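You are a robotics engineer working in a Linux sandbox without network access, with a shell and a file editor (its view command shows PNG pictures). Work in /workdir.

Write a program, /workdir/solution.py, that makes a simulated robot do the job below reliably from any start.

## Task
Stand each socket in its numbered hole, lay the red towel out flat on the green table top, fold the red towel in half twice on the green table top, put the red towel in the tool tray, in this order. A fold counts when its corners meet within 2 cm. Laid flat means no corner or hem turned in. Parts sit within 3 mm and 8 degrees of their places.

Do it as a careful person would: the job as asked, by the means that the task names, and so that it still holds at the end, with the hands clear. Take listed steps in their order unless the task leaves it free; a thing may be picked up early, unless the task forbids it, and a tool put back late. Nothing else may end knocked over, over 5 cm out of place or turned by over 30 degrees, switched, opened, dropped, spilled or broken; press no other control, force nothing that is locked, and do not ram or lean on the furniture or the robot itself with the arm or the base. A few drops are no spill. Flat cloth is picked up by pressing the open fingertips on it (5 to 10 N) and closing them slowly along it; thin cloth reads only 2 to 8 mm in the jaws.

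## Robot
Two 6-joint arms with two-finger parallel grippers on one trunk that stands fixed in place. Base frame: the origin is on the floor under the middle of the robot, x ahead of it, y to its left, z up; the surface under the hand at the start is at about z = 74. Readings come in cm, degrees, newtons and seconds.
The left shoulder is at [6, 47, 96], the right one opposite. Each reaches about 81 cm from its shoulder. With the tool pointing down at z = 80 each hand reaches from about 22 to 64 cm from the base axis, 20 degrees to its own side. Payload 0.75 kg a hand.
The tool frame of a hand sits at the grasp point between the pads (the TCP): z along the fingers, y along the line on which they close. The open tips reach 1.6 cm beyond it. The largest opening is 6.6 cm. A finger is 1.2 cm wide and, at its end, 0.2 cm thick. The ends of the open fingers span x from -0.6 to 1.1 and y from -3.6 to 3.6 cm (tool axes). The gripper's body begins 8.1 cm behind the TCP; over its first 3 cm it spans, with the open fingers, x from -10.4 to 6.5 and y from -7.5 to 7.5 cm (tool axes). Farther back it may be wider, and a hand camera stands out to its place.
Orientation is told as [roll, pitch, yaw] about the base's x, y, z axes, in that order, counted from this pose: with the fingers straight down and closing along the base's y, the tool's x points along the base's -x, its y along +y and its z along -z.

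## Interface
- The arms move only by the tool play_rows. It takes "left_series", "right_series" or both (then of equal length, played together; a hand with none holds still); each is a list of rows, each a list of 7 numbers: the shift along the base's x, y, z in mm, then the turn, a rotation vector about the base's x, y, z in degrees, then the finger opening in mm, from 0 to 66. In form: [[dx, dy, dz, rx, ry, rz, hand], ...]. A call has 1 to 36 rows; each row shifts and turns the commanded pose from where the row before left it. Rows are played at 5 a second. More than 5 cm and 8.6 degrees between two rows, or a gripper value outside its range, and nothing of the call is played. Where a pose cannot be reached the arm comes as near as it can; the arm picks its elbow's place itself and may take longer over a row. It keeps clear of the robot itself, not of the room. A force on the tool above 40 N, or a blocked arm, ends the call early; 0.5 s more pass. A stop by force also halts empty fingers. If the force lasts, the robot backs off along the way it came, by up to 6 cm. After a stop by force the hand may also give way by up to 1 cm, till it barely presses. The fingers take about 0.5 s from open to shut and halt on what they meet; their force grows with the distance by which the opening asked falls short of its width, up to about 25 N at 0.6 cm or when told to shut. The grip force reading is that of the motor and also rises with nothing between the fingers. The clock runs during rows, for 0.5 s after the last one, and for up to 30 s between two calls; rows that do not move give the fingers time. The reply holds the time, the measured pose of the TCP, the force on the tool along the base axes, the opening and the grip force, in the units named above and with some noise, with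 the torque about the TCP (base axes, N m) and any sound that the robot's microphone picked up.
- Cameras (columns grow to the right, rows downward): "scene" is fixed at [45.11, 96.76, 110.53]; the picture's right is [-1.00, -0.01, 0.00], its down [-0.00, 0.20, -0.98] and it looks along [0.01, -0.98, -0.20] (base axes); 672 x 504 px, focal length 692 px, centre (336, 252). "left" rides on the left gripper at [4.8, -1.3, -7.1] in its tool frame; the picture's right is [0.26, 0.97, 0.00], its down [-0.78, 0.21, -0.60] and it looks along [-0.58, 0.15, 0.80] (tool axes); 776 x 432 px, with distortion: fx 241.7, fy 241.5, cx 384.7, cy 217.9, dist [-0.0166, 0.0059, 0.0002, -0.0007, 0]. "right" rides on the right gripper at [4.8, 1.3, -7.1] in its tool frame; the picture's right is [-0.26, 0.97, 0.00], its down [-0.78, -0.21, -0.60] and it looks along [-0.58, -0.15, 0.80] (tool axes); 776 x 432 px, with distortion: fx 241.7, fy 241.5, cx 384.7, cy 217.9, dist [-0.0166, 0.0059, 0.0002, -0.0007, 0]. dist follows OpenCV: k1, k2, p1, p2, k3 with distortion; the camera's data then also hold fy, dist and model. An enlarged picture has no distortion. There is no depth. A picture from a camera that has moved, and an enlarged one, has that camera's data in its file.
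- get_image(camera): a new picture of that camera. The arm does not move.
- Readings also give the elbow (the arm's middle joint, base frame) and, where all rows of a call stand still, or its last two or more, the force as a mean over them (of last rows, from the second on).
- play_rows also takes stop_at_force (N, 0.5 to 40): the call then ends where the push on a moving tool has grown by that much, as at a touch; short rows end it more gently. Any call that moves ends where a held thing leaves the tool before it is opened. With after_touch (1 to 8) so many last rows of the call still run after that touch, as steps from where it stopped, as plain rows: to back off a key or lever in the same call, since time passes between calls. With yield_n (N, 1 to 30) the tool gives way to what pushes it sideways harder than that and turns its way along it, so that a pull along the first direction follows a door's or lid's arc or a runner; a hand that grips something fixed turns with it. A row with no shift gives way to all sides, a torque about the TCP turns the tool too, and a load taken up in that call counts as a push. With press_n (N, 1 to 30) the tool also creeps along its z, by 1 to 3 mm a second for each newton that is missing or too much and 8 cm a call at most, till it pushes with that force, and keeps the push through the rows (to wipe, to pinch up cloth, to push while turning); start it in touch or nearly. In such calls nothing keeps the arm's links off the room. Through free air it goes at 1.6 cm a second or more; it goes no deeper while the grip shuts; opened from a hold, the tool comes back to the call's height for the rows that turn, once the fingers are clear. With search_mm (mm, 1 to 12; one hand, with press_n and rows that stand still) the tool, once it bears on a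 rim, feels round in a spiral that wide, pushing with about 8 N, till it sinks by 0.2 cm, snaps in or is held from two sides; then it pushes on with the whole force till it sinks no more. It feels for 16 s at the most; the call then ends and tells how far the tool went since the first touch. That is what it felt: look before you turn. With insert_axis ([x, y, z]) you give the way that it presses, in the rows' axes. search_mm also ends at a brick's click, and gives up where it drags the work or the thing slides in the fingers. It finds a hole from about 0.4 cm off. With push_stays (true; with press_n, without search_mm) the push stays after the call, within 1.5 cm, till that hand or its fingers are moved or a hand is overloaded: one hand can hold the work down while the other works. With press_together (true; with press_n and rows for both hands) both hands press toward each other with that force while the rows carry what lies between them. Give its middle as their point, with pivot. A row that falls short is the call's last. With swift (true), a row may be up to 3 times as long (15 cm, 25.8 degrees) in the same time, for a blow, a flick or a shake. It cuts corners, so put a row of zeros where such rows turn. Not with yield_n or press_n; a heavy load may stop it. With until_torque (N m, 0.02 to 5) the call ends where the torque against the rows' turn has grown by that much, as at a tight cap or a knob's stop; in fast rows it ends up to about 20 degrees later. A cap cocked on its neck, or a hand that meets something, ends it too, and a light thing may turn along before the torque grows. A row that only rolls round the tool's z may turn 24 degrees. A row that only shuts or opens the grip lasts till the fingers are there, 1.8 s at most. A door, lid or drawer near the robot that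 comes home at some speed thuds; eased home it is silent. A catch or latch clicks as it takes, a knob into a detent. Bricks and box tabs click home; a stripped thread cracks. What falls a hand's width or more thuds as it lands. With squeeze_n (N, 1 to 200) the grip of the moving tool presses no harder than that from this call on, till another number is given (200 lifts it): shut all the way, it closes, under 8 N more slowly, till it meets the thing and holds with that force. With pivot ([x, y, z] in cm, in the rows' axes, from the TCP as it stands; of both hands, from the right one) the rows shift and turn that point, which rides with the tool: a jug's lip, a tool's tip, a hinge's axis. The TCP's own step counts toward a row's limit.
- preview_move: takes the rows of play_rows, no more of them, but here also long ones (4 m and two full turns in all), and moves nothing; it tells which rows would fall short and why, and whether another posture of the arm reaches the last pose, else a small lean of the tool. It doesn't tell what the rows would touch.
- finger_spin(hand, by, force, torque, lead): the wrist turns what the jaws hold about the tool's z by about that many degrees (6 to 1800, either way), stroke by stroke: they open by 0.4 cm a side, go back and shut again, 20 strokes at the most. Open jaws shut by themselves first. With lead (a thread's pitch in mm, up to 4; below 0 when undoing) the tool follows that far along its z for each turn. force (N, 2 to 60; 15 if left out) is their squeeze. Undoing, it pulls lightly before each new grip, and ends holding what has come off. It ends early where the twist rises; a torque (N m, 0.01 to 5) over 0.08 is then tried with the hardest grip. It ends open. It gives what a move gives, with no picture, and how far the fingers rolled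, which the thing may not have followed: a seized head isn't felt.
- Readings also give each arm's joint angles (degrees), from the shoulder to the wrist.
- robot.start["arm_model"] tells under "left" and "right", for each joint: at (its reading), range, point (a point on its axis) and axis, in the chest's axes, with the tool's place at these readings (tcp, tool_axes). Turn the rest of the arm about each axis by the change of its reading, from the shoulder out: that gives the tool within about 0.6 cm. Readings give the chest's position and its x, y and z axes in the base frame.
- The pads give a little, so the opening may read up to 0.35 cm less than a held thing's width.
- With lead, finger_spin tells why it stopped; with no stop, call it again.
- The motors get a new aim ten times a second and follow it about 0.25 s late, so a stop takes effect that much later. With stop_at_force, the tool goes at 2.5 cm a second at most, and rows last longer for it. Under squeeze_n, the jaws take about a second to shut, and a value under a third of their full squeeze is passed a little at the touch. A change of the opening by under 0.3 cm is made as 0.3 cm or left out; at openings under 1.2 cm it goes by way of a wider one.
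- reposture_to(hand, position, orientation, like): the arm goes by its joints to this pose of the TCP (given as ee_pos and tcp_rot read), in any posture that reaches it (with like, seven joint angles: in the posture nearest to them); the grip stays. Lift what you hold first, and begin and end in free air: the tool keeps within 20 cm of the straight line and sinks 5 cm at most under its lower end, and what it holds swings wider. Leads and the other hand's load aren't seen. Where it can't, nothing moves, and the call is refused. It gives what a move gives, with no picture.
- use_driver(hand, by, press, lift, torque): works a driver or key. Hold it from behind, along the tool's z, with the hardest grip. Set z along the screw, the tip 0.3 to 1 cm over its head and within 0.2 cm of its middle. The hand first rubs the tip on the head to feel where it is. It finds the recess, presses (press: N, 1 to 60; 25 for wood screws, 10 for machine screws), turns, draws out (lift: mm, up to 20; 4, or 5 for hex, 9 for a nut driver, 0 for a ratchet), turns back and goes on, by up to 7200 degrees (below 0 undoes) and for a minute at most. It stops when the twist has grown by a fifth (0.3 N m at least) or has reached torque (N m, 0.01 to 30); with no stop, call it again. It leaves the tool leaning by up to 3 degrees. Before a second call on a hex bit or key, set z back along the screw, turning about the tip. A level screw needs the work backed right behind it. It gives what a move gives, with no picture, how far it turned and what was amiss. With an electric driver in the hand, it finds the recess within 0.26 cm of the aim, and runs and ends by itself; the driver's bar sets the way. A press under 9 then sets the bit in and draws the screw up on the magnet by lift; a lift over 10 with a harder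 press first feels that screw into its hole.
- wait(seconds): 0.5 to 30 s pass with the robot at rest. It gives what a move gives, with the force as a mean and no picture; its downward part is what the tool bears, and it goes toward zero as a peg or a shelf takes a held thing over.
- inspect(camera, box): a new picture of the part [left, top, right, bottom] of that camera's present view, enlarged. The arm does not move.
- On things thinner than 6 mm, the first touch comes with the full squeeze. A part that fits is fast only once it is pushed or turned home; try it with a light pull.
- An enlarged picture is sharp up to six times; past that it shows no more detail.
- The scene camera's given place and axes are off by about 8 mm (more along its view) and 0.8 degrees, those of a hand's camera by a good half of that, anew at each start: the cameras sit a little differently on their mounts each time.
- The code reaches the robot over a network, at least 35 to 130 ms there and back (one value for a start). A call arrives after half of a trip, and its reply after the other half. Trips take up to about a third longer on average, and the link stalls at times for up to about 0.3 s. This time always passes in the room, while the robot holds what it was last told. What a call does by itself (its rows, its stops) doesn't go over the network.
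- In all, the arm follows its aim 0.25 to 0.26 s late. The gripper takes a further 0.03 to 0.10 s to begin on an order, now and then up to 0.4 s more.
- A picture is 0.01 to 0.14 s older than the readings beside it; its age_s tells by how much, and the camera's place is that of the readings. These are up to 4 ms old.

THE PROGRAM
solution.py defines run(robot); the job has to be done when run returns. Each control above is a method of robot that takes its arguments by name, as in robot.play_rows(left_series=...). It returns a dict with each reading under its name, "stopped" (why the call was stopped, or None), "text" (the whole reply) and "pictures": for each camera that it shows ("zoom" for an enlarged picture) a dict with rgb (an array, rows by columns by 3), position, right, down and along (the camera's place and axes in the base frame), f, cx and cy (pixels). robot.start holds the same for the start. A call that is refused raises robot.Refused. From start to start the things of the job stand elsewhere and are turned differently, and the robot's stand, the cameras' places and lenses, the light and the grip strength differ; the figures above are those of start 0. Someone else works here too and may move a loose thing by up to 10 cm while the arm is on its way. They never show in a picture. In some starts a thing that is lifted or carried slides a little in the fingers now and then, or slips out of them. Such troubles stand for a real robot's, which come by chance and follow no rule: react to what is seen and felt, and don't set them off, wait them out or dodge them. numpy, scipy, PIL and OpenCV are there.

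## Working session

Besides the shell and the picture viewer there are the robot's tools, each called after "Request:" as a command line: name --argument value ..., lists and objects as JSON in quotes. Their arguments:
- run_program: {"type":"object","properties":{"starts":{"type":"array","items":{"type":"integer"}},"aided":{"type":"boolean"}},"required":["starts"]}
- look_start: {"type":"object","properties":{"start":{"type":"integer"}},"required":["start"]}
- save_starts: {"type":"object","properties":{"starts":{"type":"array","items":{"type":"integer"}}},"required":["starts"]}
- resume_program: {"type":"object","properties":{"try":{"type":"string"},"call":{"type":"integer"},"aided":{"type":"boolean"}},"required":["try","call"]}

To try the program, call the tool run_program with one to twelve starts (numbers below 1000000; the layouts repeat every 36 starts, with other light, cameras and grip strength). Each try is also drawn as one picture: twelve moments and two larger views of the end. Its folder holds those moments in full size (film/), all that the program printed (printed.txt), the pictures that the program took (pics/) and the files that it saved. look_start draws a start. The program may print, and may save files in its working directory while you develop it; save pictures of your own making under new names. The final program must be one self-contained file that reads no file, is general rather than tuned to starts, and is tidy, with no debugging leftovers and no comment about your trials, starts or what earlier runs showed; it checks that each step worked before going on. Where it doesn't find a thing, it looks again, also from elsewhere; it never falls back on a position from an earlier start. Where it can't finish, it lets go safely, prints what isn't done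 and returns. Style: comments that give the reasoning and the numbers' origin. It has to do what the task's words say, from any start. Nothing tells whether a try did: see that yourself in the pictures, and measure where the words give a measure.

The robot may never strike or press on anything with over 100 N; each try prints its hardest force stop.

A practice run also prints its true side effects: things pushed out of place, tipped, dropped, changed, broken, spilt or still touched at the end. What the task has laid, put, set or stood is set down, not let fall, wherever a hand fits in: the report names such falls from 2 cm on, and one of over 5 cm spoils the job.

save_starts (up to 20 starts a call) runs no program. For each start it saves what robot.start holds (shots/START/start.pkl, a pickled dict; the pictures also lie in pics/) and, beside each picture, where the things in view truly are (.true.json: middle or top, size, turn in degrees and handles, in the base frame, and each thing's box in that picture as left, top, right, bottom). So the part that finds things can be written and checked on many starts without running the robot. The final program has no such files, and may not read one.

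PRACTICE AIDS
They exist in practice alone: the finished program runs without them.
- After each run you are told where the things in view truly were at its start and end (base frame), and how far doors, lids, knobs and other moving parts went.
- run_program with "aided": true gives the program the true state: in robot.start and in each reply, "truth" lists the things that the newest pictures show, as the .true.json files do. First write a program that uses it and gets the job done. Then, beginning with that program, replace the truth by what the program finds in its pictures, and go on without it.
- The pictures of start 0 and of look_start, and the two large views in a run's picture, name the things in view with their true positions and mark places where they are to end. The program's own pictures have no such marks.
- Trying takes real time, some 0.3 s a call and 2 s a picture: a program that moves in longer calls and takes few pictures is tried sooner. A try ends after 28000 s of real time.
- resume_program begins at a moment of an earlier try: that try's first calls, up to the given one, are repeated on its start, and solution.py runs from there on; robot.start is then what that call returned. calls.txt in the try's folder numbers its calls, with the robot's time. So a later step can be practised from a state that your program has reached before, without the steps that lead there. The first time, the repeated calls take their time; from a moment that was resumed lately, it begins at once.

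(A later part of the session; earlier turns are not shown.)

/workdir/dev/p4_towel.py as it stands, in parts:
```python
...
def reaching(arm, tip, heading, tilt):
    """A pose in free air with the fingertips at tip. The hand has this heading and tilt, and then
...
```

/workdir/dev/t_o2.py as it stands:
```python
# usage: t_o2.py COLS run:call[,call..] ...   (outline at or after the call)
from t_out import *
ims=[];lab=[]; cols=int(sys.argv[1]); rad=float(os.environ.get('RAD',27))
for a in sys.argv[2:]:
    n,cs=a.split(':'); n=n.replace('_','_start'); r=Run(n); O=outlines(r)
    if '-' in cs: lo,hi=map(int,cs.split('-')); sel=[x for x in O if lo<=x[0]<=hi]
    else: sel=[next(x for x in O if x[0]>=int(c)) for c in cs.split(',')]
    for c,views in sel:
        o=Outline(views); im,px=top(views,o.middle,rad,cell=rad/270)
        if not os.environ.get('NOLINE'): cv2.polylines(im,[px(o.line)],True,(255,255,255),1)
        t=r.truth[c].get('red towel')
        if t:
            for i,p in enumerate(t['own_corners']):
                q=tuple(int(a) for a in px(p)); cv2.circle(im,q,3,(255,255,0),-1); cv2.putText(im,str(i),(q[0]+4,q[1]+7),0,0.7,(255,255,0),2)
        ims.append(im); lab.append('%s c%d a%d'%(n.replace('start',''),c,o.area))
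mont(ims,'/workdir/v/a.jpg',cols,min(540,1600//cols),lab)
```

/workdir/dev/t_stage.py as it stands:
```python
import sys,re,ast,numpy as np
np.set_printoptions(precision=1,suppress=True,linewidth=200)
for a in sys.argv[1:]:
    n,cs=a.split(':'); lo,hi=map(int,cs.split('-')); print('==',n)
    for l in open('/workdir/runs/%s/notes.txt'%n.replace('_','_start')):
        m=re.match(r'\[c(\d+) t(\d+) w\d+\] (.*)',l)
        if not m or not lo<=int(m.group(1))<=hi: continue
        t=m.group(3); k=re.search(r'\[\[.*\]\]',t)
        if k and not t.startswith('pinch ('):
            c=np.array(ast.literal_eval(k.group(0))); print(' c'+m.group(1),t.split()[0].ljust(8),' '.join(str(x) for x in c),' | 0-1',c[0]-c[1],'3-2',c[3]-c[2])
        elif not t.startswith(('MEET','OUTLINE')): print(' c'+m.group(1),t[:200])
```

```bash
cd /workdir/dev
cat p3_sockets.py
```

```text
from p2_vision import *  # dev


# ---------------------------------------------------------------------------- the first look round

def looking(arm, place, tilt=0, roll=0):
    """A pose that leans out from the shoulder by tilt and is rolled about the fingers (degrees).
    The camera looks 36 degrees ahead of the fingers, so at a tilt of -25 it sees almost straight down."""
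    place = np.array(place, float)
    return place, hand_axes(arm.radial(place), tilt * DEG) @ about_z(roll * DEG)


def survey(rig):
    """Look over the table with both hands and calibrate them; gives the right hand's views.
    The poses differ in reach, tilt and roll, so that the error of every joint shows."""
    tour = [(((38, 14, 95), -20, 0), ((45, -46, 95), -25, 0)),
            (((50, 18, 90), 15, 50), ((38, -44, 93), -15, -30)),
            (((42, 22, 88), -15, -50), ((55, -47, 95), -20, 0)),
            (((55, 22, 87), 20, 0), ((66, -44, 90), 20, 25)),
            (((46, 20, 90), 0, 0), ((52, -24, 90), 15, -55)),
            (((34, 30, 96), -10, 0), ((42, -2, 88), 5, 40))]
    calibration = Calibration(rig)
    views = []
    for stops in tour:
        rig.move({arm: [looking(arm, *stop)] for arm, stop in zip(rig.arms, stops)}, rest=2)
        views += [rig.look(arm) for arm in rig.arms]
    for view in views:
        calibration.add(view)
    miss = calibration.solve()
    note('calibration', miss, len(calibration.links), *[a.errors for a in rig.arms])  # dev
    keep('errors', [a.errors for a in rig.arms])  # dev
    rig.wall, rig.front = find_wall(views[1::2]), find_front(views)
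    note('wall', rig.wall, rig.front)  # dev
    return views[1::2]


# ---------------------------------------------------------------------------- the sockets

TILTS = np.array([15, 20, 25, 30, 35, 40]) * DEG     # beyond 40 the camera comes down on the sockets
HEADINGS = np.arange(-90, 91, 10) * DEG
# The fingers cross a socket's axis 0.6 below its top and end 0.8 beyond it. That leaves them
# half a cm over the block when the socket is home.
GRIP_HEIGHT = SOCKET_HEIGHT - 0.6
CARRY_HEIGHT = 81.2         # of a carried socket's foot: the arm may sag by 1.8, and sockets reach to 78.8
EASY_REACH = 66.5           # from the shoulder; with a tilt of 35 degrees this leaves 4 cm in hand
# Where to aim in turn, outward and sideways from a hole's middle. Chamfer and play catch a socket
# within 0.15, and a picture tells distance worse than direction.
HOLE_AIMS = [(0, 0), (-0.13, 0), (0.13, 0), (0, 0.12), (0, -0.12), (-0.26, 0), (0.26, 0), (0, 0)]


def gripping(foot, axes):
    return foot + GRIP_HEIGHT * UP - (TIP - 0.8) * axes[:, 2], axes


def hooking(place, axes, depth=1.2):
    """The pose with the shut fingertips this deep in a hole, through the middle of its mouth."""
    return at_height(place, BLOCK_TOP) + (depth / -axes[2, 2] - TIP) * axes[:, 2], axes


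class Sockets:
    """Stands the sockets in the block, with the right hand. Holes that are out of reach or too
    near the wall are brought nearer: the fingertips, shut in an empty hole, slide the block, and
    slide it back before the last holes are filled."""

    def __init__(self, rig, views):
        self.rig, self.arm = rig, rig.right
        self.empty = list(range(5))
        self.towel = find_red(views, Plan(BENCH_LOW, BENCH_HIGH, 1.0))
        self.tray, self.standing = None, {}
        self.read_tray(views[:3])
        self.block = find_block(views[2:5], self.empty)
        self.home = None            # where the block is to end
        self.grip = None            # the held socket's foot and axis, in the tool's axes

    # ------------------------------------------------------------ looking

    def read_tray(self, views):
        """Tell the sockets in the tray apart by their widths; the jaws check this later."""
        tray = find_tray(views)
        self.tray = self.tray if tray is None else tray
        found = [] if self.tray is None else find_sockets(views, self.tray)
        cost = np.array([[(circle[2] + 0.12 - SOCKET_WIDTHS[i]) ** 2 for circle in found] for i in self.empty])
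        self.standing = {self.empty[row]: at_height(found[column], TRAY_FLOOR)
                         for row, column in zip(*optimize.linear_sum_assignment(cost))}
        note('tray', self.tray, 'standing', self.standing, 'found', *found)  # dev

    def look_from(self, stops):
        views = []
        for place, tilt, roll in stops:
            place = at_height(np.maximum(place[:2], [30, self.rig.wall + 13]), place[2])
            self.rig.travel(self.arm, looking(self.arm, place, tilt, roll), rest=2,
                            opening=FULL_OPEN if self.grip is None else None)
            views.append(self.rig.look(self.arm))
        return views

    def look_at_tray(self):
        middle = np.array([42, -47]) if self.tray is None else self.tray[:2]
        self.read_tray(self.look_from([(at_height(middle + shift, 93), tilt, roll) for shift, tilt, roll in
                                       (((6, 2), -25, 0), ((-2, 4), -15, -25), ((9, -3), -20, 20))]))

    def look_at_block(self):
        """Find the block anew: from just short of where it should be, then from farther off. If
        someone has moved it, its home has moved with it."""
        middle = np.array([68, -45]) if self.block is None else self.block[:2]
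        out = middle - self.arm.shoulder[:2]
        near = self.arm.shoulder[:2] + unit(out) * min(norm(out) - 7, 61)
        views = []
        for stops in ([(at_height(near, 90), 15, 0)],
                      [(at_height(near + [-5, 7], 93), 0, -20), (at_height(near + [-5, -7], 93), 0, 20)],
                      [((52, -22, 93), 0, -30), ((50, -48, 96), -15, 0)]):
            views += self.look_from(stops)
            block = find_block(views, self.empty)
            if block is not None:
                self.block = block
                return
        raise Trouble("the socket block was not found")

    def follow_block(self):
        """Find a block that is not where it was left. Someone has moved it, and so its home."""
        before = self.block
        self.look_at_block()
        if norm(self.block[:2] - before[:2]) > 2:
            self.home = self.home + self.block[:2] - before[:2]

    # ------------------------------------------------------------ what the arm can reach

    def headings(self, foot, tilt):
        """The headings at which a socket standing here can be held and lifted, the best first."""
        def ease(heading):
            axes = hand_axes(heading, tilt)
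            return self.rig.fits(self.arm, gripping(foot, axes), gripping(at_height(foot, CARRY_HEIGHT), axes))

        eases = {heading: ease(heading) for heading in HEADINGS}
        return sorted((heading for heading in HEADINGS if eases[heading] > 0),
                      key=lambda heading: 0.05 * abs(heading - self.arm.radial(foot)) - min(eases[heading], 8 * DEG))

    def seat(self, index, shift=0):
        return at_height(placed(self.block, HOLES[index]) + shift, BLOCK_TOP - HOLE_DEPTH)

    def reaches(self, index, shift=0, tilts=TILTS[:-1]):
        return any(self.headings(self.seat(index, shift), tilt) for tilt in tilts[::-1])

    def choose_grip(self, foot, seat):
        """Axes for picking up and for setting down. They share their tilt, so the socket arrives
        upright; the least tilt that will do gives the camera the best view of the hole."""
        for tilt in TILTS:
            for there, here in itertools.product(self.headings(seat, tilt)[:3], self.headings(foot, tilt)):
                start, goal = (gripping(at_height(place, CARRY_HEIGHT), hand_axes(heading, tilt))
                               for place, heading in ((foot, here), (seat, there)))
                if min(self.arm.margin(pose) for pose in self.rig.way(start, goal, 0)) > 0:
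                    return start[1], goal[1]
        return None

    # ------------------------------------------------------------ sliding the block

    def clearance(self, shift):
        """The gaps that the shifted block leaves: to wall or towel, and to the tray."""
        block = self.block + np.r_[shift, np.zeros(4)]
        edge = placed(block, border(BLOCK_SIZE, 2.0))
        return (min(edge[:, 1].min() - self.rig.wall, beyond(block, BLOCK_SIZE, self.towel).min(initial=9) + 1.5),
                beyond(self.tray, TRAY_SIZE, edge).min())

    def fetching_shift(self, holes):
        """The shift that brings these holes within easy reach. The block stays off wall and towel;
        only where it must, it nudges the tray, by no more than 3 of the 5 cm that are allowed."""
        least, best = min(1.0, self.clearance(np.zeros(2))[0] - 0.05), (np.inf, None)
        for step in ring(1.0, 24):
            for shift in np.arange(17)[:, None] * step:
                gap, tray_gap = self.clearance(shift)
                if gap < least or tray_gap < -3:
                    break
                places = placed(self.block, HOLES[holes]) + shift
                far = norm(places - self.arm.shoulder[:2]).max() - EASY_REACH
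                cost = (max(far, 0) + 2 * max(far - 3, 0) + max(self.rig.wall + 8 - places[:, 1].min(), 0)
                        + 1.5 * max(1.5 - tray_gap, 0) + 0.1 * norm(shift))
                best = min(best, (cost, shift), key=lambda choice: choice[0])
        return best[1]

    def hook_path(self, index, shift):
        """Places and axes for sliding the block by a hole, each with the least tilt that reaches."""
        places = placed(self.block, HOLES[index]) + np.linspace(0, 1, 2 + int(norm(shift) / 5))[:, None] * shift
        for swing in np.array([0, -20, -40]) * DEG:
            heading = self.arm.radial(places[0]) + swing
            axes = [next((hand_axes(heading, tilt) for tilt in np.r_[TILTS, 45 * DEG] if self.rig.fits(
                self.arm, *[hooking(place, hand_axes(heading, tilt), depth) for depth in (1.2, -3.5)]) > 0), None)
                for place in places]
            if all(each is not None for each in axes):
                return places, axes
        return None

    def slide_block(self, shift):
        """Slide the block, and look where it has got to. The fingers wedge in the hole, so the block
        hardly turns; still, a hole on the line of the slide and ahead of the middle is best."""
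        rig, arm = self.rig, self.arm

        def lever(index):
            along, across = own(np.r_[self.block[:2], bearing(shift)], placed(self.block, HOLES[index]))
            return abs(across) - 0.3 * along

        for index in sorted(self.empty, key=lever):
            path = self.hook_path(index, shift)
            if path is not None:
                break
        else:
            return False
        places, axes = path
        note('slide', index, shift, 'from', self.block, 'tilts', [int(np.arccos(-a[2, 2]) / DEG + .5) for a in axes])  # dev
        rig.travel(arm, hooking(places[0], axes[0], -3.5), opening=0.0, rest=1)
        seen, length = refine_block(rig.look(arm), self.block, self.empty)
        note('slide look', seen, length)  # dev
        if length < 8:
            self.follow_block()
            return True
        places = places + placed(seen, HOLES[index]) - places[0]
        rig.go(arm, hooking(places[0], axes[0], -1.0), speed=6)
        rig.go(arm, hooking(places[0], axes[0]), speed=3)
        note('hooked', arm.tip(), hooking(places[0], axes[0])[0] - arm.pose()[0])  # dev
        if arm.tip()[2] < seen[3] - 0.5:
            for place, turned in zip(places[1:], axes[1:]):
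                rig.go(arm, hooking(place, turned), speed=5)
                note('slid', arm.tip(), hooking(place, turned)[0] - arm.pose()[0], arm.force)  # dev
            self.block = seen + np.r_[shift, np.zeros(4)]
        self.withdraw(5)
        self.look_at_block()
        note('slid to', self.block)  # dev
        return True

    def slide_home(self):
        """Slide the block back as far as its empty holes stay within reach."""
        way = self.home - self.block[:2]
        for share in np.arange(1, 0, -0.05):
            if norm(share * way) < 1.5:
                return False
            if all(self.reaches(index, share * way) for index in self.empty) and self.slide_block(share * way):
                return True

    def withdraw(self, distance):
        place, axes = self.arm.pose()
        self.rig.go(self.arm, (place + distance * unit(UP - axes[:, 2]), axes), speed=8)

    # ------------------------------------------------------------ one socket

    def holding(self, index):
        """The pads give, so the jaws read a mm less than the socket's width."""
        return abs(self.arm.opening + 0.1 - SOCKET_WIDTHS[index]) < 0.3

    def held(self):
        place, axes = self.arm.pose()
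        return place + axes @ self.grip[0], axes @ self.grip[1]

    def note_grip(self, foot, axis):
        place, axes = self.arm.pose()
        self.grip = axes.T @ (foot - place), axes.T @ axis

    def close_on(self, index, foot, axis):
        """Shut the jaws on a socket and measure how it sits in them."""
        self.rig.jaws({self.arm: [0.0, 0.0]})
        place, axes = self.arm.pose()
        # Shutting has drawn the socket to the middle between the jaws.
        foot = foot - axes[:, 1] * ((foot + GRIP_HEIGHT * axis - place) @ axes[:, 1])
        foot, axis, share = refine_socket(self.rig.look(self.arm), foot, axis, SOCKET_WIDTHS[index],
                                          np.array([0.12, 0.12, 0.04, 0.008]))
        self.note_grip(foot, axis)
        note('in hand', self.arm.opening, *self.grip, share)  # dev

    def let_go(self, index):
        self.rig.jaws({self.arm: [SOCKET_WIDTHS[index] + 1.4] * 2})
        self.grip = None

    def pick(self, index, axes):
        """Grip a socket and lift it; True if it is in the hand then."""
        rig, arm, width = self.rig, self.arm, SOCKET_WIDTHS[index]
        foot = self.standing.pop(index)
        rig.travel(arm, gripping(foot + 4.5 * UP, axes), opening=width + 2.6, rest=1)
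        tops = [top for top in socket_tops(rig.look(arm), foot[2] + SOCKET_HEIGHT) if norm(top[:2] - foot[:2]) < 1.5]
        note('pick', index, foot, 'seen', *tops)  # dev
        if not tops:
            return False
        foot = at_height(tops[0], foot[2])
        rig.go(arm, gripping(foot + 1.5 * UP, axes), speed=8)
        rig.go(arm, gripping(foot, axes), speed=4)
        rig.settle({arm: gripping(foot, axes)}, within=0.3, tries=2)
        foot, _, share = refine_socket(rig.look(arm), foot, UP, width, np.array([0.25, 0.25, 0.08, 1e-3]))
        note('at socket', arm.pose()[0] - gripping(foot, axes)[0], share)  # dev
        self.close_on(index, foot, UP)
        gripped = int(np.abs(SOCKET_WIDTHS - 0.1 - arm.opening).argmin())
        if gripped != index or not self.holding(index):
            if self.holding(gripped) and gripped in self.standing:
                self.standing[index], self.standing[gripped] = self.standing[gripped], foot
            self.let_go(max(index, gripped))
            self.withdraw(4)
            return False
        place, turned = arm.pose()
        rig.go(arm, (place + (CARRY_HEIGHT - foot[2]) * UP, turned), speed=10)
        return self.holding(index)

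    def check_grip(self, view, index):
        """Measure the socket in the hand again; widely, if the picture shows that it has slid."""
        same, slid = (refine_socket(view, *self.held(), SOCKET_WIDTHS[index], np.array(spread))
                      for spread in ([0.05, 0.05, 0.05, 0.008], [0.3, 0.3, 0.4, 0.1]))
        note('check grip', same[0] - self.held()[0], same[2], slid[0] - self.held()[0], slid[1], slid[2])  # dev
        self.note_grip(*(slid if slid[2] > same[2] + 0.08 else same)[:2])

    def from_hole(self, index):
        return self.held()[0] - block_points(self.block, HOLES[index])

    def over_hole(self, index, axes, height):
        """The pose near axes that holds the socket upright, its foot this high over its hole."""
        axes = turn(np.cross(axes @ self.grip[1], UP)) @ axes
        return block_points(self.block, HOLES[index]) + height * UP - axes @ self.grip[0], axes

    def steer(self, index, offset, **options):
        """Take the socket's foot to this offset from the mouth of its hole."""
        axes = self.over_hole(index, self.arm.pose()[1], 0)[1]
        target = block_points(self.block, HOLES[index]) + offset
        self.rig.go(self.arm, self.arm.steered(self.grip[0], target, axes), speed=3, **options)
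        note('steer', offset, self.from_hole(index), self.arm.force)  # dev

    def enter(self, index, aim):
        """Line the socket up just over its hole and dip it in; True if it has entered.
        The dip is the shoulder's alone: it is on its way down already, so no dead band shows, and
        a socket that lands on the rim stays there, pressed with a few newtons."""
        arm = self.arm
        out = unit(at_height(self.held()[0] - arm.shoulder, 0))
        lean = (arm.shoulder[2] - BLOCK_TOP) / norm(self.held()[0][:2] - arm.shoulder[:2])

        def on_arc(height):
            return (aim[0] + lean * height) * out + aim[1] * np.cross(UP, out) + height * UP

        for height in (0.9, 0.5, 0.4, 0.35, 0.3):
            now = self.from_hole(index)
            if now[2] > max(height, 0.5) + 0.15 or norm(now - on_arc(now[2])) > 0.05:
                self.steer(index, on_arc(min(height, now[2] - 0.05)))
        self.rig.go(arm, arm.dipped(arm.pose(), self.from_hole(index)[2] + 0.85), speed=2, rest=1)
        note('dip', aim, self.from_hole(index), arm.force)  # dev
        return self.from_hole(index)[2] < -0.35

    def push_home(self, index):
        """Lower an entered socket until it sinks no more, let go and look; True if it is seated."""
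        for _ in range(3):
            before = self.from_hole(index)
            self.steer(index, np.r_[before[:2], -HOLE_DEPTH - 0.4], rest=1)
            if self.from_hole(index)[2] < max(0.3 - HOLE_DEPTH, before[2] - 9) or self.from_hole(index)[2] > before[2] - 0.1:
                break
        if self.from_hole(index)[2] > 0.7 - HOLE_DEPTH:
            return False
        foot, axis = self.held()
        self.let_go(index)
        view = self.rig.look(self.arm)
        seat = at_height(foot, self.block[3] - HOLE_DEPTH)
        down, up = (refine_socket(view, *guess, SOCKET_WIDTHS[index], np.array([0.1, 0.1, 0.1, 0.02]), hidden=HOLE_DEPTH)
                    for guess in ((seat, UP), (foot, axis)))
        foot, axis, _ = up if up[2] > down[2] + 0.1 else down
        note('seated', down[0] - seat, down[2], up[0] - seat, up[1], up[2])  # dev
        if foot[2] < seat[2] + 0.4:
            return True
        self.close_on(index, foot, axis)
        return False

    def insert(self, index, axes):
        """Bring the held socket over its hole and lower it in; True once it is seated.
        Socket and hole are measured in the same picture, so the arm's own errors drop out."""
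        rig, arm = self.rig, self.arm
        height = CARRY_HEIGHT - BLOCK_TOP
        rig.travel(arm, self.over_hole(index, axes, height), height=0)
        for aim in HOLE_AIMS:
            if not self.holding(index):
                return False
            if self.from_hole(index)[2] > 3:
                rig.go(arm, self.over_hole(index, axes, 2.4), speed=8, rest=1)
            view = rig.look(arm)
            self.check_grip(view, index)
            block, length = refine_block(view, np.r_[self.block[:3], self.level], self.empty)
            note('over hole', block, length)  # dev
            if length < 9:
                self.follow_block()
                if not self.reaches(index, tilts=TILTS):
                    return False
                rig.travel(arm, self.over_hole(index, axes, height), height=0)
                continue
            self.block = block
            note('foot', self.from_hole(index))  # dev
            if norm(self.from_hole(index)[:2]) > 0.7:
                rig.go(arm, self.over_hole(index, axes, 1.8), speed=5)
                note('again', self.from_hole(index))  # dev
            if self.enter(index, aim) and self.push_home(index):
                return True
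            place, turned = arm.pose()
            rig.go(arm, (place + (1.6 - self.from_hole(index)[2]) * UP, turned), speed=4, rest=1)
        return False

    def place(self, index):
        grips = self.choose_grip(self.standing[index], self.seat(index))
        note('PLACE', index, grips and [int(np.arccos(-a[2, 2]) / DEG + .5) for a in grips], grips and [int(bearing(a[:, 2]) / DEG) for a in grips], 'R', norm(self.seat(index)[:2] - self.arm.shoulder[:2]))  # dev
        if grips is None:
            raise Trouble("no grip takes the %d socket to its hole" % SOCKET_NAMES[index])
        foot, self.level = self.standing[index], self.block[3]
        if self.pick(index, grips[0]) and self.insert(index, grips[1]):
            self.empty.remove(index)
        elif self.grip is not None and self.holding(index):
            self.put_back(index, foot, grips[0])
        else:
            note('LOST', index, TRUTH.get(['thirteen', 'seventeen', 'nineteen', 'twenty-two', 'twenty-seven'][index] + ' millimetre socket'))  # dev
            self.grip = None
            return
        self.withdraw(4.5)

    def put_back(self, index, foot, axes):
        """Stand the held socket where it was taken from."""
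        axes = turn(np.cross(axes @ self.grip[1], UP)) @ axes
        place = foot - axes @ self.grip[0]
        self.rig.travel(self.arm, (place + 2.5 * UP, axes), height=place[2] + CARRY_HEIGHT - foot[2])
        self.rig.go(self.arm, (place - 0.2 * UP, axes), speed=3, rest=1)
        self.standing[index] = at_height(self.held()[0], foot[2])
        self.let_go(index)

    def run(self):
        if self.block is None:
            self.look_at_block()
        self.home = self.block[:2]
        slides = looks = 0
        for _ in range(30):
            if not self.empty:
                return
            # Farthest first, so that no socket stands between the camera and the next hole.
            order = sorted(self.empty, key=lambda i: -norm(self.seat(i)[:2] - self.arm.shoulder[:2]))
            # The last hole stays empty for sliding the block back.
            awkward = [i for i in order if not self.reaches(i, self.home - self.block[:2])][:len(order) - 1]
            wanted = awkward or order
            if slides < 8 and not awkward and norm(self.home - self.block[:2]) > 2.5 and self.slide_home():
                slides += 1
            elif slides < 8 and not self.reaches(wanted[0]) and self.fetch(wanted):
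                slides += 1
            elif wanted[0] in self.standing:
                self.place(wanted[0])
            elif looks < 4:
                self.look_at_tray()
                looks += 1
            else:
                raise Trouble("socket not found")

    def fetch(self, holes):
        shift = self.fetching_shift(holes)
        return norm(shift) > 0.5 and self.slide_block(shift)
```

```bash
cd /workdir/dev; cat p2_vision.py; cat e5.py
```

```text
from p1_core import *  # dev


# ---------------------------------------------------------------------------- finding the hard things

# The parts, measured in close pictures. Sockets and holes go from the 13 to the 27.
SOCKET_NAMES = (13, 17, 19, 22, 27)
SOCKET_WIDTHS = np.array([2.16, 2.42, 2.70, 3.08, 3.72])
SOCKET_HEIGHT, CHAMFER = 3.8, 0.1
BLOCK_SIZE, BLOCK_TOP, HOLE_DEPTH = np.array([24.0, 6.2]), TABLE + 2.6, 1.6
HOLES = np.array([[-9.78, 0.7], [-5.61, 0.7], [-1.15, 0.7], [3.61, 0.7], [8.86, 0.7]])
HOLE_WIDTHS = np.array([2.28, 2.55, 2.83, 3.19, 3.82])
TRAY_SIZE, TRAY_FLOOR, TRAY_RIM = np.array([28.5, 22.5]), TABLE + 0.4, TABLE + 2.2


# The part of the room that the hands can work in.
BENCH_LOW, BENCH_HIGH = (20, -70), (95, 45)


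def placed(pose, points):
    """Points of a thing's own plan, put where the thing lies; its pose is (x, y, yaw)."""
    return pose[:2] + np.asarray(points, float) @ about_z(pose[2])[:2, :2].T


def own(pose, points):
    """The reverse of placed()."""
    return (np.asarray(points)[..., :2] - pose[:2]) @ about_z(pose[2])[:2, :2]


def beyond(pose, size, points):
    """How far points lie outside a rectangle; below zero inside it."""
    return (np.abs(own(pose, points)) - size / 2).max(-1)


def ring(radius, count=32):
    """Points round a circle, counterclockwise."""
    return radius * direction(np.arange(count) * 2 * np.pi / count).T


def border(size, step=0.5):
    """Points round a rectangle, counterclockwise."""
    corners = np.array([[1, 1], [-1, 1], [-1, -1], [1, -1], [1, 1]]) * size / 2
    return np.concatenate([np.linspace(a, b, int(norm(b - a) / step), endpoint=False)
                           for a, b in zip(corners, corners[1:])])


def pieces(line, closed=True):
    """The short straight pieces of a line, each as its two ends."""
    return np.stack([line, np.roll(line, -1, 0)], 1)[:None if closed else -1]


def edge_profiles(view, image, outline, span):
    """Across each piece of an outline, from span pixels to its left to as many to its right: by
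    how much the image falls (or, if it has colours, differs) within 2.5 pixels. Also gives the
    pieces' middles in the picture, their normals and the steps along these."""
    ends = view.pixels(outline)
    along = unit(ends[:, 1] - ends[:, 0])
    middles, normals = ends.mean(1), np.stack([-along[:, 1], along[:, 0]], -1)
    steps = np.arange(-span - 1.25, span + 1.3, 0.25)
    line = middles[:, None] + steps[:, None] * normals[:, None]
    profile = cv2.remap(image, line.astype(np.float32), None, cv2.INTER_CUBIC, borderValue=[np.nan] * 3)
    fall = np.nan_to_num(profile[:, :-10] - profile[:, 10:])
    return fall if image.ndim == 2 else norm(fall), middles, normals, steps[5:-5]


def fit_outline(view, image, outline, start, spread, reach, least):
    """Lay a thing's outline(values) on the edges in a picture. Edges are sought within reach
    pixels, and count if the image falls by least there. spread tells how far each value may be
    expected from its start. Gives the values, and which pieces lie on an edge."""
    values, spread = np.array(start, float), np.array(spread, float)
    for span in (reach, max(reach / 2, 2), 2, 2):
        fall, middles, normals, steps = edge_profiles(view, image, outline(values), span)
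        # The middle of the steepest stretch is steadier than its single steepest point.
        near = np.abs(steps - steps[fall.argmax(1), None]) <= 1.5
        share = near * np.maximum(fall - 0.7 * fall.max(1, keepdims=True), 0)
        goal = (middles * normals).sum(1) + share @ steps / (share.sum(1) + 1e-9)
        seen = (fall.max(1) > least) & (np.abs(steps[fall.argmax(1)]) < span - 0.1)

        def misses(trial):
            return (view.pixels(outline(trial)).mean(1) * normals).sum(1) - goal

        for scale in (span / 2, span / 4 + 0.2, 0.6):
            miss = misses(values)
            slopes = np.array([(misses(values + step) - miss) / 1e-3 for step in np.diag(1e-3 * spread)])
            weight = seen / (1 + (miss / scale) ** 2)
            values = values - spread * np.linalg.solve((slopes * weight) @ slopes.T + np.eye(len(values)),
                                                       slopes @ (weight * miss) + (values - start) / spread)
    return values, seen & (np.abs(misses(values)) < 1.0)


# Points round one finger, from its inner face outward, with 3 mm to spare (tool axes).
FINGER = np.array([[-0.8, -0.25, 1.9], [1.0, -0.25, 1.9], [1.0, 0.7, 1.9], [-0.8, 0.7, 1.9], [2.2, 3.5, -2.5],
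                   [-2.5, -0.3, -8.0], [2.0, -0.3, -8.0], [3.2, 5.0, -6.0], [-2.5, 5.0, -8.0]])


def unhidden(view):
    """The pixels of a view that its own fingers leave free."""
    place, axes = view.arm.forward(view.read + view.arm.errors[:6])
    camera, camera_axes = view.pose()
    free = np.ones(view.rgb.shape[:2], np.uint8)
    for side in (-1, 1):
        points = place + ((FINGER + [0, view.opening / 2, 0]) * [1, side, 1]) @ axes.T
        # The fingers begin beside the lens; what lies there is drawn as if a cm in front of it.
        points += np.outer(np.maximum(1 - (points - camera) @ camera_axes[:, 2], 0), camera_axes[:, 2])
        cv2.fillConvexPoly(free, cv2.convexHull(view.pixels(points).astype(np.int32)), 0)
    return free > 0


def smooth_colours(view):
    return cv2.GaussianBlur((view.rgb * view.arm.balance / 255).astype(np.float32), (0, 0), 0.6)


def warmth(view):
    """Red less blue: high on wood and on the tray, about zero on the table, on steel and in holes."""
    colours = smooth_colours(view)
    return colours[..., 0] - colours[..., 2]


def wood_or_tray(view):
    """Wood (hue 29 to 36) and tray (39 to 50) are both far more saturated than the walls (0.3)."""
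    hue, saturation, _ = view.colours()
    warm = warmth(view) * ((hue > 18) & (hue < 62) & (saturation > 0.42))
    # The holes are wood as well, but not half as bright as the top beside them.
    return (warm > 0.05) & (warm > 0.5 * cv2.dilate(cv2.blur(warm, (3, 3)), disc(14)))


def best_match(plan, image, pattern, radius, yaws):
    """The pose at which pattern(own points) agrees best with a plan view, and that score."""
    count = int(radius / plan.cell)
    grid = plan.cell * np.stack(np.mgrid[-count:count + 1, -count:count + 1], -1)
    best = (-np.inf, None)
    for yaw in yaws:
        kernel = pattern(own(np.array([0, 0, yaw]), grid)).astype(np.float32)
        score = cv2.filter2D(image.astype(np.float32), -1, kernel, borderType=cv2.BORDER_CONSTANT)
        if score.max() > best[0]:
            best = score.max(), np.r_[plan.place(np.unravel_index(score.argmax(), score.shape)), yaw]
    return best[1], best[0]


def block_points(block, points):
    """Points of the block's top in space. Its pose goes on with the top's height and slopes as a
    picture shows them: they take up what the calibration has left of the camera's errors."""
    return at_height(placed(block, points), 0) + UP * (block[3] + points @ block[4:])[..., None]


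def refine_block(view, block, empty, reach=0.8):
    """The block's pose from its edges, and how many cm of them agree with it. The edges are the
    rims of the empty holes, and those edges of the top that hide their side face."""
    camera, edge = view.pose()[0], pieces(border(BLOCK_SIZE))
    a, b = edge[:, 1] - edge[:, 0], own(block, camera) - edge[:, 0]
    lines = np.concatenate([edge[a[:, 0] * b[:, 1] - a[:, 1] * b[:, 0] > 0]]
                           + [pieces(HOLES[i] + ring(HOLE_WIDTHS[i] / 2)[::-1]) for i in empty])
    pixels = reach * view.focal[0] / norm(at_height(block[:2], BLOCK_TOP) - camera)
    block, good = fit_outline(view, warmth(view), lambda pose: block_points(pose, lines),
                              np.r_[block[:4], 0, 0], (1, 1, 0.1, 0.1, 0.003, 0.003),
                              min(pixels, 14), 0.035)
    return block, norm(lines[good, 1] - lines[good, 0]).sum()


def find_block(views, empty):
    """The block: a strip of wood with a row of holes, with no wood or tray beside it."""
    plan = Plan(BENCH_LOW, BENCH_HIGH, 0.3)
    wood = np.max([view.from_above(plan, BLOCK_TOP, wood_or_tray(view).astype(np.float32))
                   * view.sees(plan, BLOCK_TOP, 2.6) for view in views], axis=0)

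    def pattern(points):
        outside = beyond(np.zeros(3), BLOCK_SIZE, points)
        holes = [norm(points - hole) < width / 2 for hole, width in zip(HOLES, HOLE_WIDTHS)]
        top = (outside < 0) & ~np.any(holes, 0)
        bare = 0.5 * ((outside > 0) & (outside < 1.5)) + sum(holes[i] for i in empty)
        return top / top.sum() - 1.3 * bare / bare.sum()

    rough, _ = best_match(plan, wood, pattern, 14.5, np.arange(0, 360, 5) * DEG)
    # The strip may be matched end for end, or one hole along, if fingers hide an end: edges decide.
    guesses = [np.r_[placed(rough, [shift, 0]), rough[2] + half, BLOCK_TOP]
               for shift in (0, -4.6, 4.6) for half in (0, np.pi)]
    block, length = max((refine_block(view, guess, empty) for view in views for guess in guesses),
                        key=lambda fit: fit[1])
    note('find_block', block, length)  # dev
    return block if length > 22 + 4 * len(empty) else None


def socket_outline(foot, axis, width, camera, hidden):
    """What a camera sees of a socket's outline: the top rim, both flanks and the foot's near half,
    unless a hole hides so much of its height."""
    to_camera = camera - foot
    near = unit(to_camera - (to_camera @ axis) * axis)
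    across = np.cross(axis, near)
    flank = np.arccos(min(width / 2 / (to_camera @ near), 1))

    def points(angles, heights, radius=width / 2):
        angles, heights = np.broadcast_arrays(angles, heights)
        return (foot + radius * (np.outer(np.cos(angles), near) + np.outer(np.sin(angles), across))
                + np.outer(heights, axis))

    front, low = np.linspace(-flank, flank, 19), np.linspace(hidden + 0.2, 2.4, 11)
    lines = [points(np.linspace(0.8, 2 * np.pi - 0.8, 25), SOCKET_HEIGHT, width / 2 - CHAMFER),
             points(front / 2, SOCKET_HEIGHT, width / 2 - CHAMFER)[::2], points(front, SOCKET_HEIGHT - CHAMFER)[::2],
             points(flank, low), points(-flank, low)] + ([] if hidden else [points(front, CHAMFER)])
    return np.concatenate([pieces(line, closed=False) for line in lines])


def refine_socket(view, foot, axis, width, spread, hidden=0):
    """A socket near the fingers, from a guess: its foot, its axis and the share of its outline
    that was found. spread: how far it may be off along x, y and z, and turned in the jaws."""
    camera, image = view.pose()[0], smooth_colours(view)
    jaws = view.arm.forward(view.read + view.arm.errors[:6])[1][:, 1]

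    def moved(values):
        turned = turn(jaws * values[3]) @ axis
        return foot + values[:3] + 0.8 * SOCKET_HEIGHT * (axis - turned), turned

    def outline(values):
        return socket_outline(*moved(values), width, camera, hidden)

    def score(values):
        # The root keeps a few strong edges of other things from outweighing the whole outline.
        return np.sqrt(edge_profiles(view, image, outline(values), 0)[0]).mean() - 0.002 * ((values / spread) ** 2).sum()

    values, trials = np.zeros(4), np.random.default_rng(0).normal(size=(250, 4))
    for scale in (1.0, 0.4, 0.15):
        values = max([values, *(values + scale * trials * spread)], key=score)
    values, good = fit_outline(view, image, outline, values, spread, 2, 0.04)
    return *moved(values), good.mean()


def find_tray(views):
    """The tray's pose: the one large yellow patch."""
    plan = Plan(BENCH_LOW, BENCH_HIGH, 0.3)
    votes = 0
    for view in views:
        hue, saturation, value = view.colours()
        yellow = (hue > 36) & (hue < 62) & (saturation > 0.55) & (value > 0.08)
        votes += view.from_above(plan, TRAY_RIM, np.float32(yellow) - view.green()) * view.sees(plan, TRAY_RIM, 2.0)

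    def pattern(points):
        outside = beyond(np.zeros(3), TRAY_SIZE, points)
        return ((outside < 0) * 2.0 - (outside < 2)) / (outside < 0).sum()

    tray, score = best_match(plan, np.clip(votes, -1, 1), pattern, 21, np.arange(0, 180, 3) * DEG)
    note('find_tray', tray, score)  # dev
    return tray if score > 0.5 else None


def find_wall(views):
    """The y at which the green top ends on the right, where a wall stands."""
    plan = Plan((30, -80), (80, -30), 0.25)
    green = np.max([view.from_above(plan, TABLE, np.uint8(view.green() & (view.colours()[1] > 0.22)))
                    * view.sees(plan, TABLE, 2.0) for view in views], axis=0)
    green = cv2.morphologyEx(green, cv2.MORPH_OPEN, disc(3))
    # Things hide the edge in places, but never show green beyond it.
    return plan.place([0, np.percentile(green.argmax(1)[green.any(1)], 15)])[1]


def find_front(views):
    """The x at which the green top begins, in front of the robot."""
    plan = Plan((15, -25), (45, 25), 0.25)
    green = np.max([view.from_above(plan, TABLE, np.uint8(view.green() & (view.colours()[1] > 0.22) & unhidden(view)))
                    * view.sees(plan, TABLE, 2.0) for view in views], axis=0)
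    green = cv2.morphologyEx(green, cv2.MORPH_OPEN, disc(3))
    return plan.place([np.percentile(green.argmax(0)[green.any(0)], 8), 0])[0]


def find_red(views, plan):
    """The points of a plan that the red towel covers or hides."""
    return plan.points[np.any([view.from_above(plan, TABLE + 1, np.uint8(view.red())) * view.sees(plan, TABLE, 2.0)
                               for view in views], axis=0)]


def socket_tops(view, top):
    """Tops of standing sockets at this height, as (x, y, width). Their sides mirror the tray, but
    their tops mirror the ceiling: each is a colourless disc with yellow all round."""
    camera = view.pose()[0]
    plan = Plan.around(camera, min(1.8 * (camera[2] - top), 35), 0.08)
    warm = warmth(view)
    # The second term in the divisor keeps the noise of black pixels from counting as colour.
    tint = warm / (view.colours()[2] + 0.25 * cv2.dilate(cv2.blur(warm, (5, 5)), disc(20)) + 0.01)
    plain = cv2.morphologyEx(view.from_above(plan, top, np.uint8(tint < 0.38)), cv2.MORPH_OPEN, disc(1))
    count, labels, stats, _ = cv2.connectedComponentsWithStats(plain)
    found = []
    for label in range(1, count):
        if not 1.2 < stats[label, cv2.CC_STAT_AREA] * plan.cell ** 2 < 15:
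            continue
        hull = cv2.convexHull(np.argwhere(labels == label))
        centre, radius = cv2.minEnclosingCircle(hull)
        if cv2.contourArea(hull) < 0.6 * np.pi * radius ** 2:
            continue
        guess = np.r_[plan.place(centre), 2 * np.sqrt(cv2.contourArea(hull) / np.pi) * plan.cell]
        circle, good = fit_outline(view, -tint, lambda c: at_height(pieces(c[:2] + ring(c[2] / 2)), top),
                                   guess, (0.5, 0.5, 0.5), 4, 0.15)
        if good.mean() > 0.6 and 1.6 < circle[2] < 4.2:
            found.append(circle)
    return found


def find_sockets(views, tray):
    """The sockets that stand in the tray, from the narrowest to the widest."""
    groups = []
    for view in views:
        for circle in socket_tops(view, TRAY_FLOOR + SOCKET_HEIGHT):
            if beyond(tray, TRAY_SIZE, circle) < 0:
                group = next((group for group in groups if norm(group[0][:2] - circle[:2]) < 1.2), None)
                groups.append([circle]) if group is None else group.append(circle)
    return sorted((np.median(group, axis=0) for group in groups), key=lambda circle: circle[2])
from p3_sockets import *  # dev
from hooks import *  # dev

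def job(robot):
    rig = Rig(robot)
    views = survey(rig)
    s = Sockets(rig, views)
    s.run()
    rig.travel(rig.right, looking(rig.right, (50, -35, 92)))
    note('END astray', s.home - s.block[:2])

run = harness(job)
```

```bash
cd /workdir/dev; grep -h "calibration" ../runs/0{18,20}_*/notes.txt | cut -c1-60 | awk '{print $5,$6}' | tr '\n' ';'; echo; grep -h "OUTLINE" ../runs/020_*/notes.txt | awk '$6>1100' | cut -c1-140 | sed 's/middle \[[^]]*\]//' | head -40; python3 - <<'E'
import re
print(open('/workdir/runs/009_start0/notes.txt').read().count('slide'))
for l in open('/workdir/runs/009_start0/notes.txt'):
    if re.search(r'\] (slide \d|slid to|PLACE|END)',l): print(l[:170].rstrip())
E
```

```text
0.35 36;0.47 37;0.52 36;0.49 38;0.59 32;0.60 32;0.52 31;0.57 39;0.53 35;0.55 37;0.58 37;0.46 38;0.43 39;0.44 40;0.58 36;0.49 27;0.59 36;0.44 38;0.45 32;0.47 38;0.54 37;0.47 33;0.49 36;0.58 32;
[c129 t212 w961] OUTLINE area 1126  [29.06 28.66] [39.01 39.33] 1.62 None
[c149 t238 w1032] OUTLINE area 1119  [28.83 28.75] [38.42 39.81] 0.84 0
[c123 t196 w939] OUTLINE area 1111  [29.5  28.57] [39.37 38.73] 2.38 None
[c152 t243 w1121] OUTLINE area 1153  [29.37 29.39] [39.35 39.28] 0.59 0
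[c184 t298 w1150] OUTLINE area 1127  [29.56 28.36] [39.51 39.57] 3.74 None
[c212 t348 w1330] OUTLINE area 1138  [29.53 28.78] [39.98 39.4 ] 3.59 None
[c240 t396 w1446] OUTLINE area 1135  [29.5  28.61] [39.64 39.61] 3.77 None
[c268 t443 w1574] OUTLINE area 1156  [29.97 29.13] [40.08 39.61] 3.83 None
[c296 t491 w1731] OUTLINE area 1131  [29.2  28.86] [39.77 39.47] 4.11 None
[c103 t170 w797] OUTLINE area 1115  [29.23 28.82] [38.2  38.92] 0.74 None
[c131 t216 w984] OUTLINE area 1158  [29.3  29.51] [39.42 39.36] 0.54 0
[c178 t298 w1335] OUTLINE area 1144  [29.28 29.26] [39.06 39.27] 0.53 0
[c285 t502 w2128] OUTLINE area 1108  [39.38 36.98] [29.67 28.84] 1.66 None
[c244 t408 w1703] OUTLINE area 1119  [28.9  28.89] [39.61 38.11] 1.22 0
[c101 t166 w704] OUTLINE area 1115  [29.28 29.01] [39.77 38.94] 5.10 None
[c160 t269 w1063] OUTLINE area 1113  [28.91 29.25] [39.66 38.84] 5.08 None
[c277 t472 w1728] OUTLINE area 1145  [29.54 29.35] [39.97 39.23] 4.53 None
[c93 t148 w658] OUTLINE area 1141  [29.13 28.97] [39.04 39.63] 0.57 0
[c280 t450 w1770] OUTLINE area 1126  [38.86 39.5 ] [28.81 29.31] 2.77 None
[c299 t476 w1836] OUTLINE area 1122  [39.34 39.05] [28.36 29.12] 0.68 None
[c173 t299 w1326] OUTLINE area 1123  [28.57 28.95] [39.66 38.7 ] 1.16 0
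[c297 t512 w2105] OUTLINE area 1143  [38.8 38.9] [29.59 29.53] 1.01 None
[c270 t438 w1777] OUTLINE area 1114  [38.72 36.81] [29.85 29.46] 1.37 None
[c299 t490 w1952] OUTLINE area 1140  [28.84 29.33] [40.06 38.56] 0.79 0
16
[c18 t23 w64] slide 2 [-8.  0.] from [ 78.07 -44.86   1.34  76.39  -0.     0.  ] tilts [40, 25, 15]
[c27 t44 w91] slid to [ 70.37 -45.06   1.27  76.44  -0.    -0.  ]
[c27 t44 w91] PLACE 4 [25, 25] [50, 10] R 67.18
[c48 t69 w141] PLACE 3 [20, 20] [-10, 0] R 65.02
[c85 t110 w226] slide 2 [7.88 0.14] from [ 70.18 -44.99   1.29  76.44  -0.    -0.  ] tilts [15, 25, 40]
[c94 t122 w250] slid to [ 77.46 -44.43   1.76  76.4    0.    -0.  ]
[c94 t122 w250] slide 2 [-7.  0.] from [ 77.46 -44.43   1.76  76.4    0.    -0.  ] tilts [40, 25, 15]
[c103 t134 w276] slid to [ 70.93 -45.04   1.31  76.46  -0.    -0.  ]
[c103 t134 w276] slide 2 [7.13 0.18] from [ 70.93 -45.04   1.31  76.46  -0.    -0.  ] tilts [15, 25, 40]
[c112 t147 w299] slid to [ 77.35 -44.62   1.72  76.31  -0.    -0.  ]
[c112 t147 w299] slide 2 [-6.  0.] from [ 77.35 -44.62   1.72  76.31  -0.    -0.  ] tilts [40, 25, 20]
[c121 t160 w324] slid to [ 71.9  -44.93   1.35  76.46  -0.    -0.  ]
[c121 t160 w324] slide 2 [6.17 0.07] from [ 71.9  -44.93   1.35  76.46  -0.    -0.  ] tilts [20, 30, 40]
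[c130 t172 w347] slid to [ 77.56 -44.61   1.7   76.4    0.    -0.  ]
[c130 t172 w347] slide 2 [-6.  0.] from [ 77.56 -44.61   1.7   76.4    0.    -0.  ] tilts [40, 30, 20]
[c139 t185 w371] slid to [ 72.29 -45.01   1.33  76.46  -0.    -0.  ]
[c139 t185 w371] slide 2 [5.78 0.16] from [ 72.29 -45.01   1.33  76.46  -0.    -0.  ] tilts [20, 30, 40]
[c148 t197 w392] slid to [ 77.5  -44.65   1.68  76.41   0.    -0.  ]
[c148 t197 w392] PLACE 0 [40, 40] [40, -10] R 72.21
[c191 t244 w501] PLACE 1 [40, 40] [-59, 0] R 71.29
[c209 t268 w549] PLACE 2 [35, 35] [-40, 0] R 70.60
[c260 t325 w669] END astray [ 0.96 -0.15]
```

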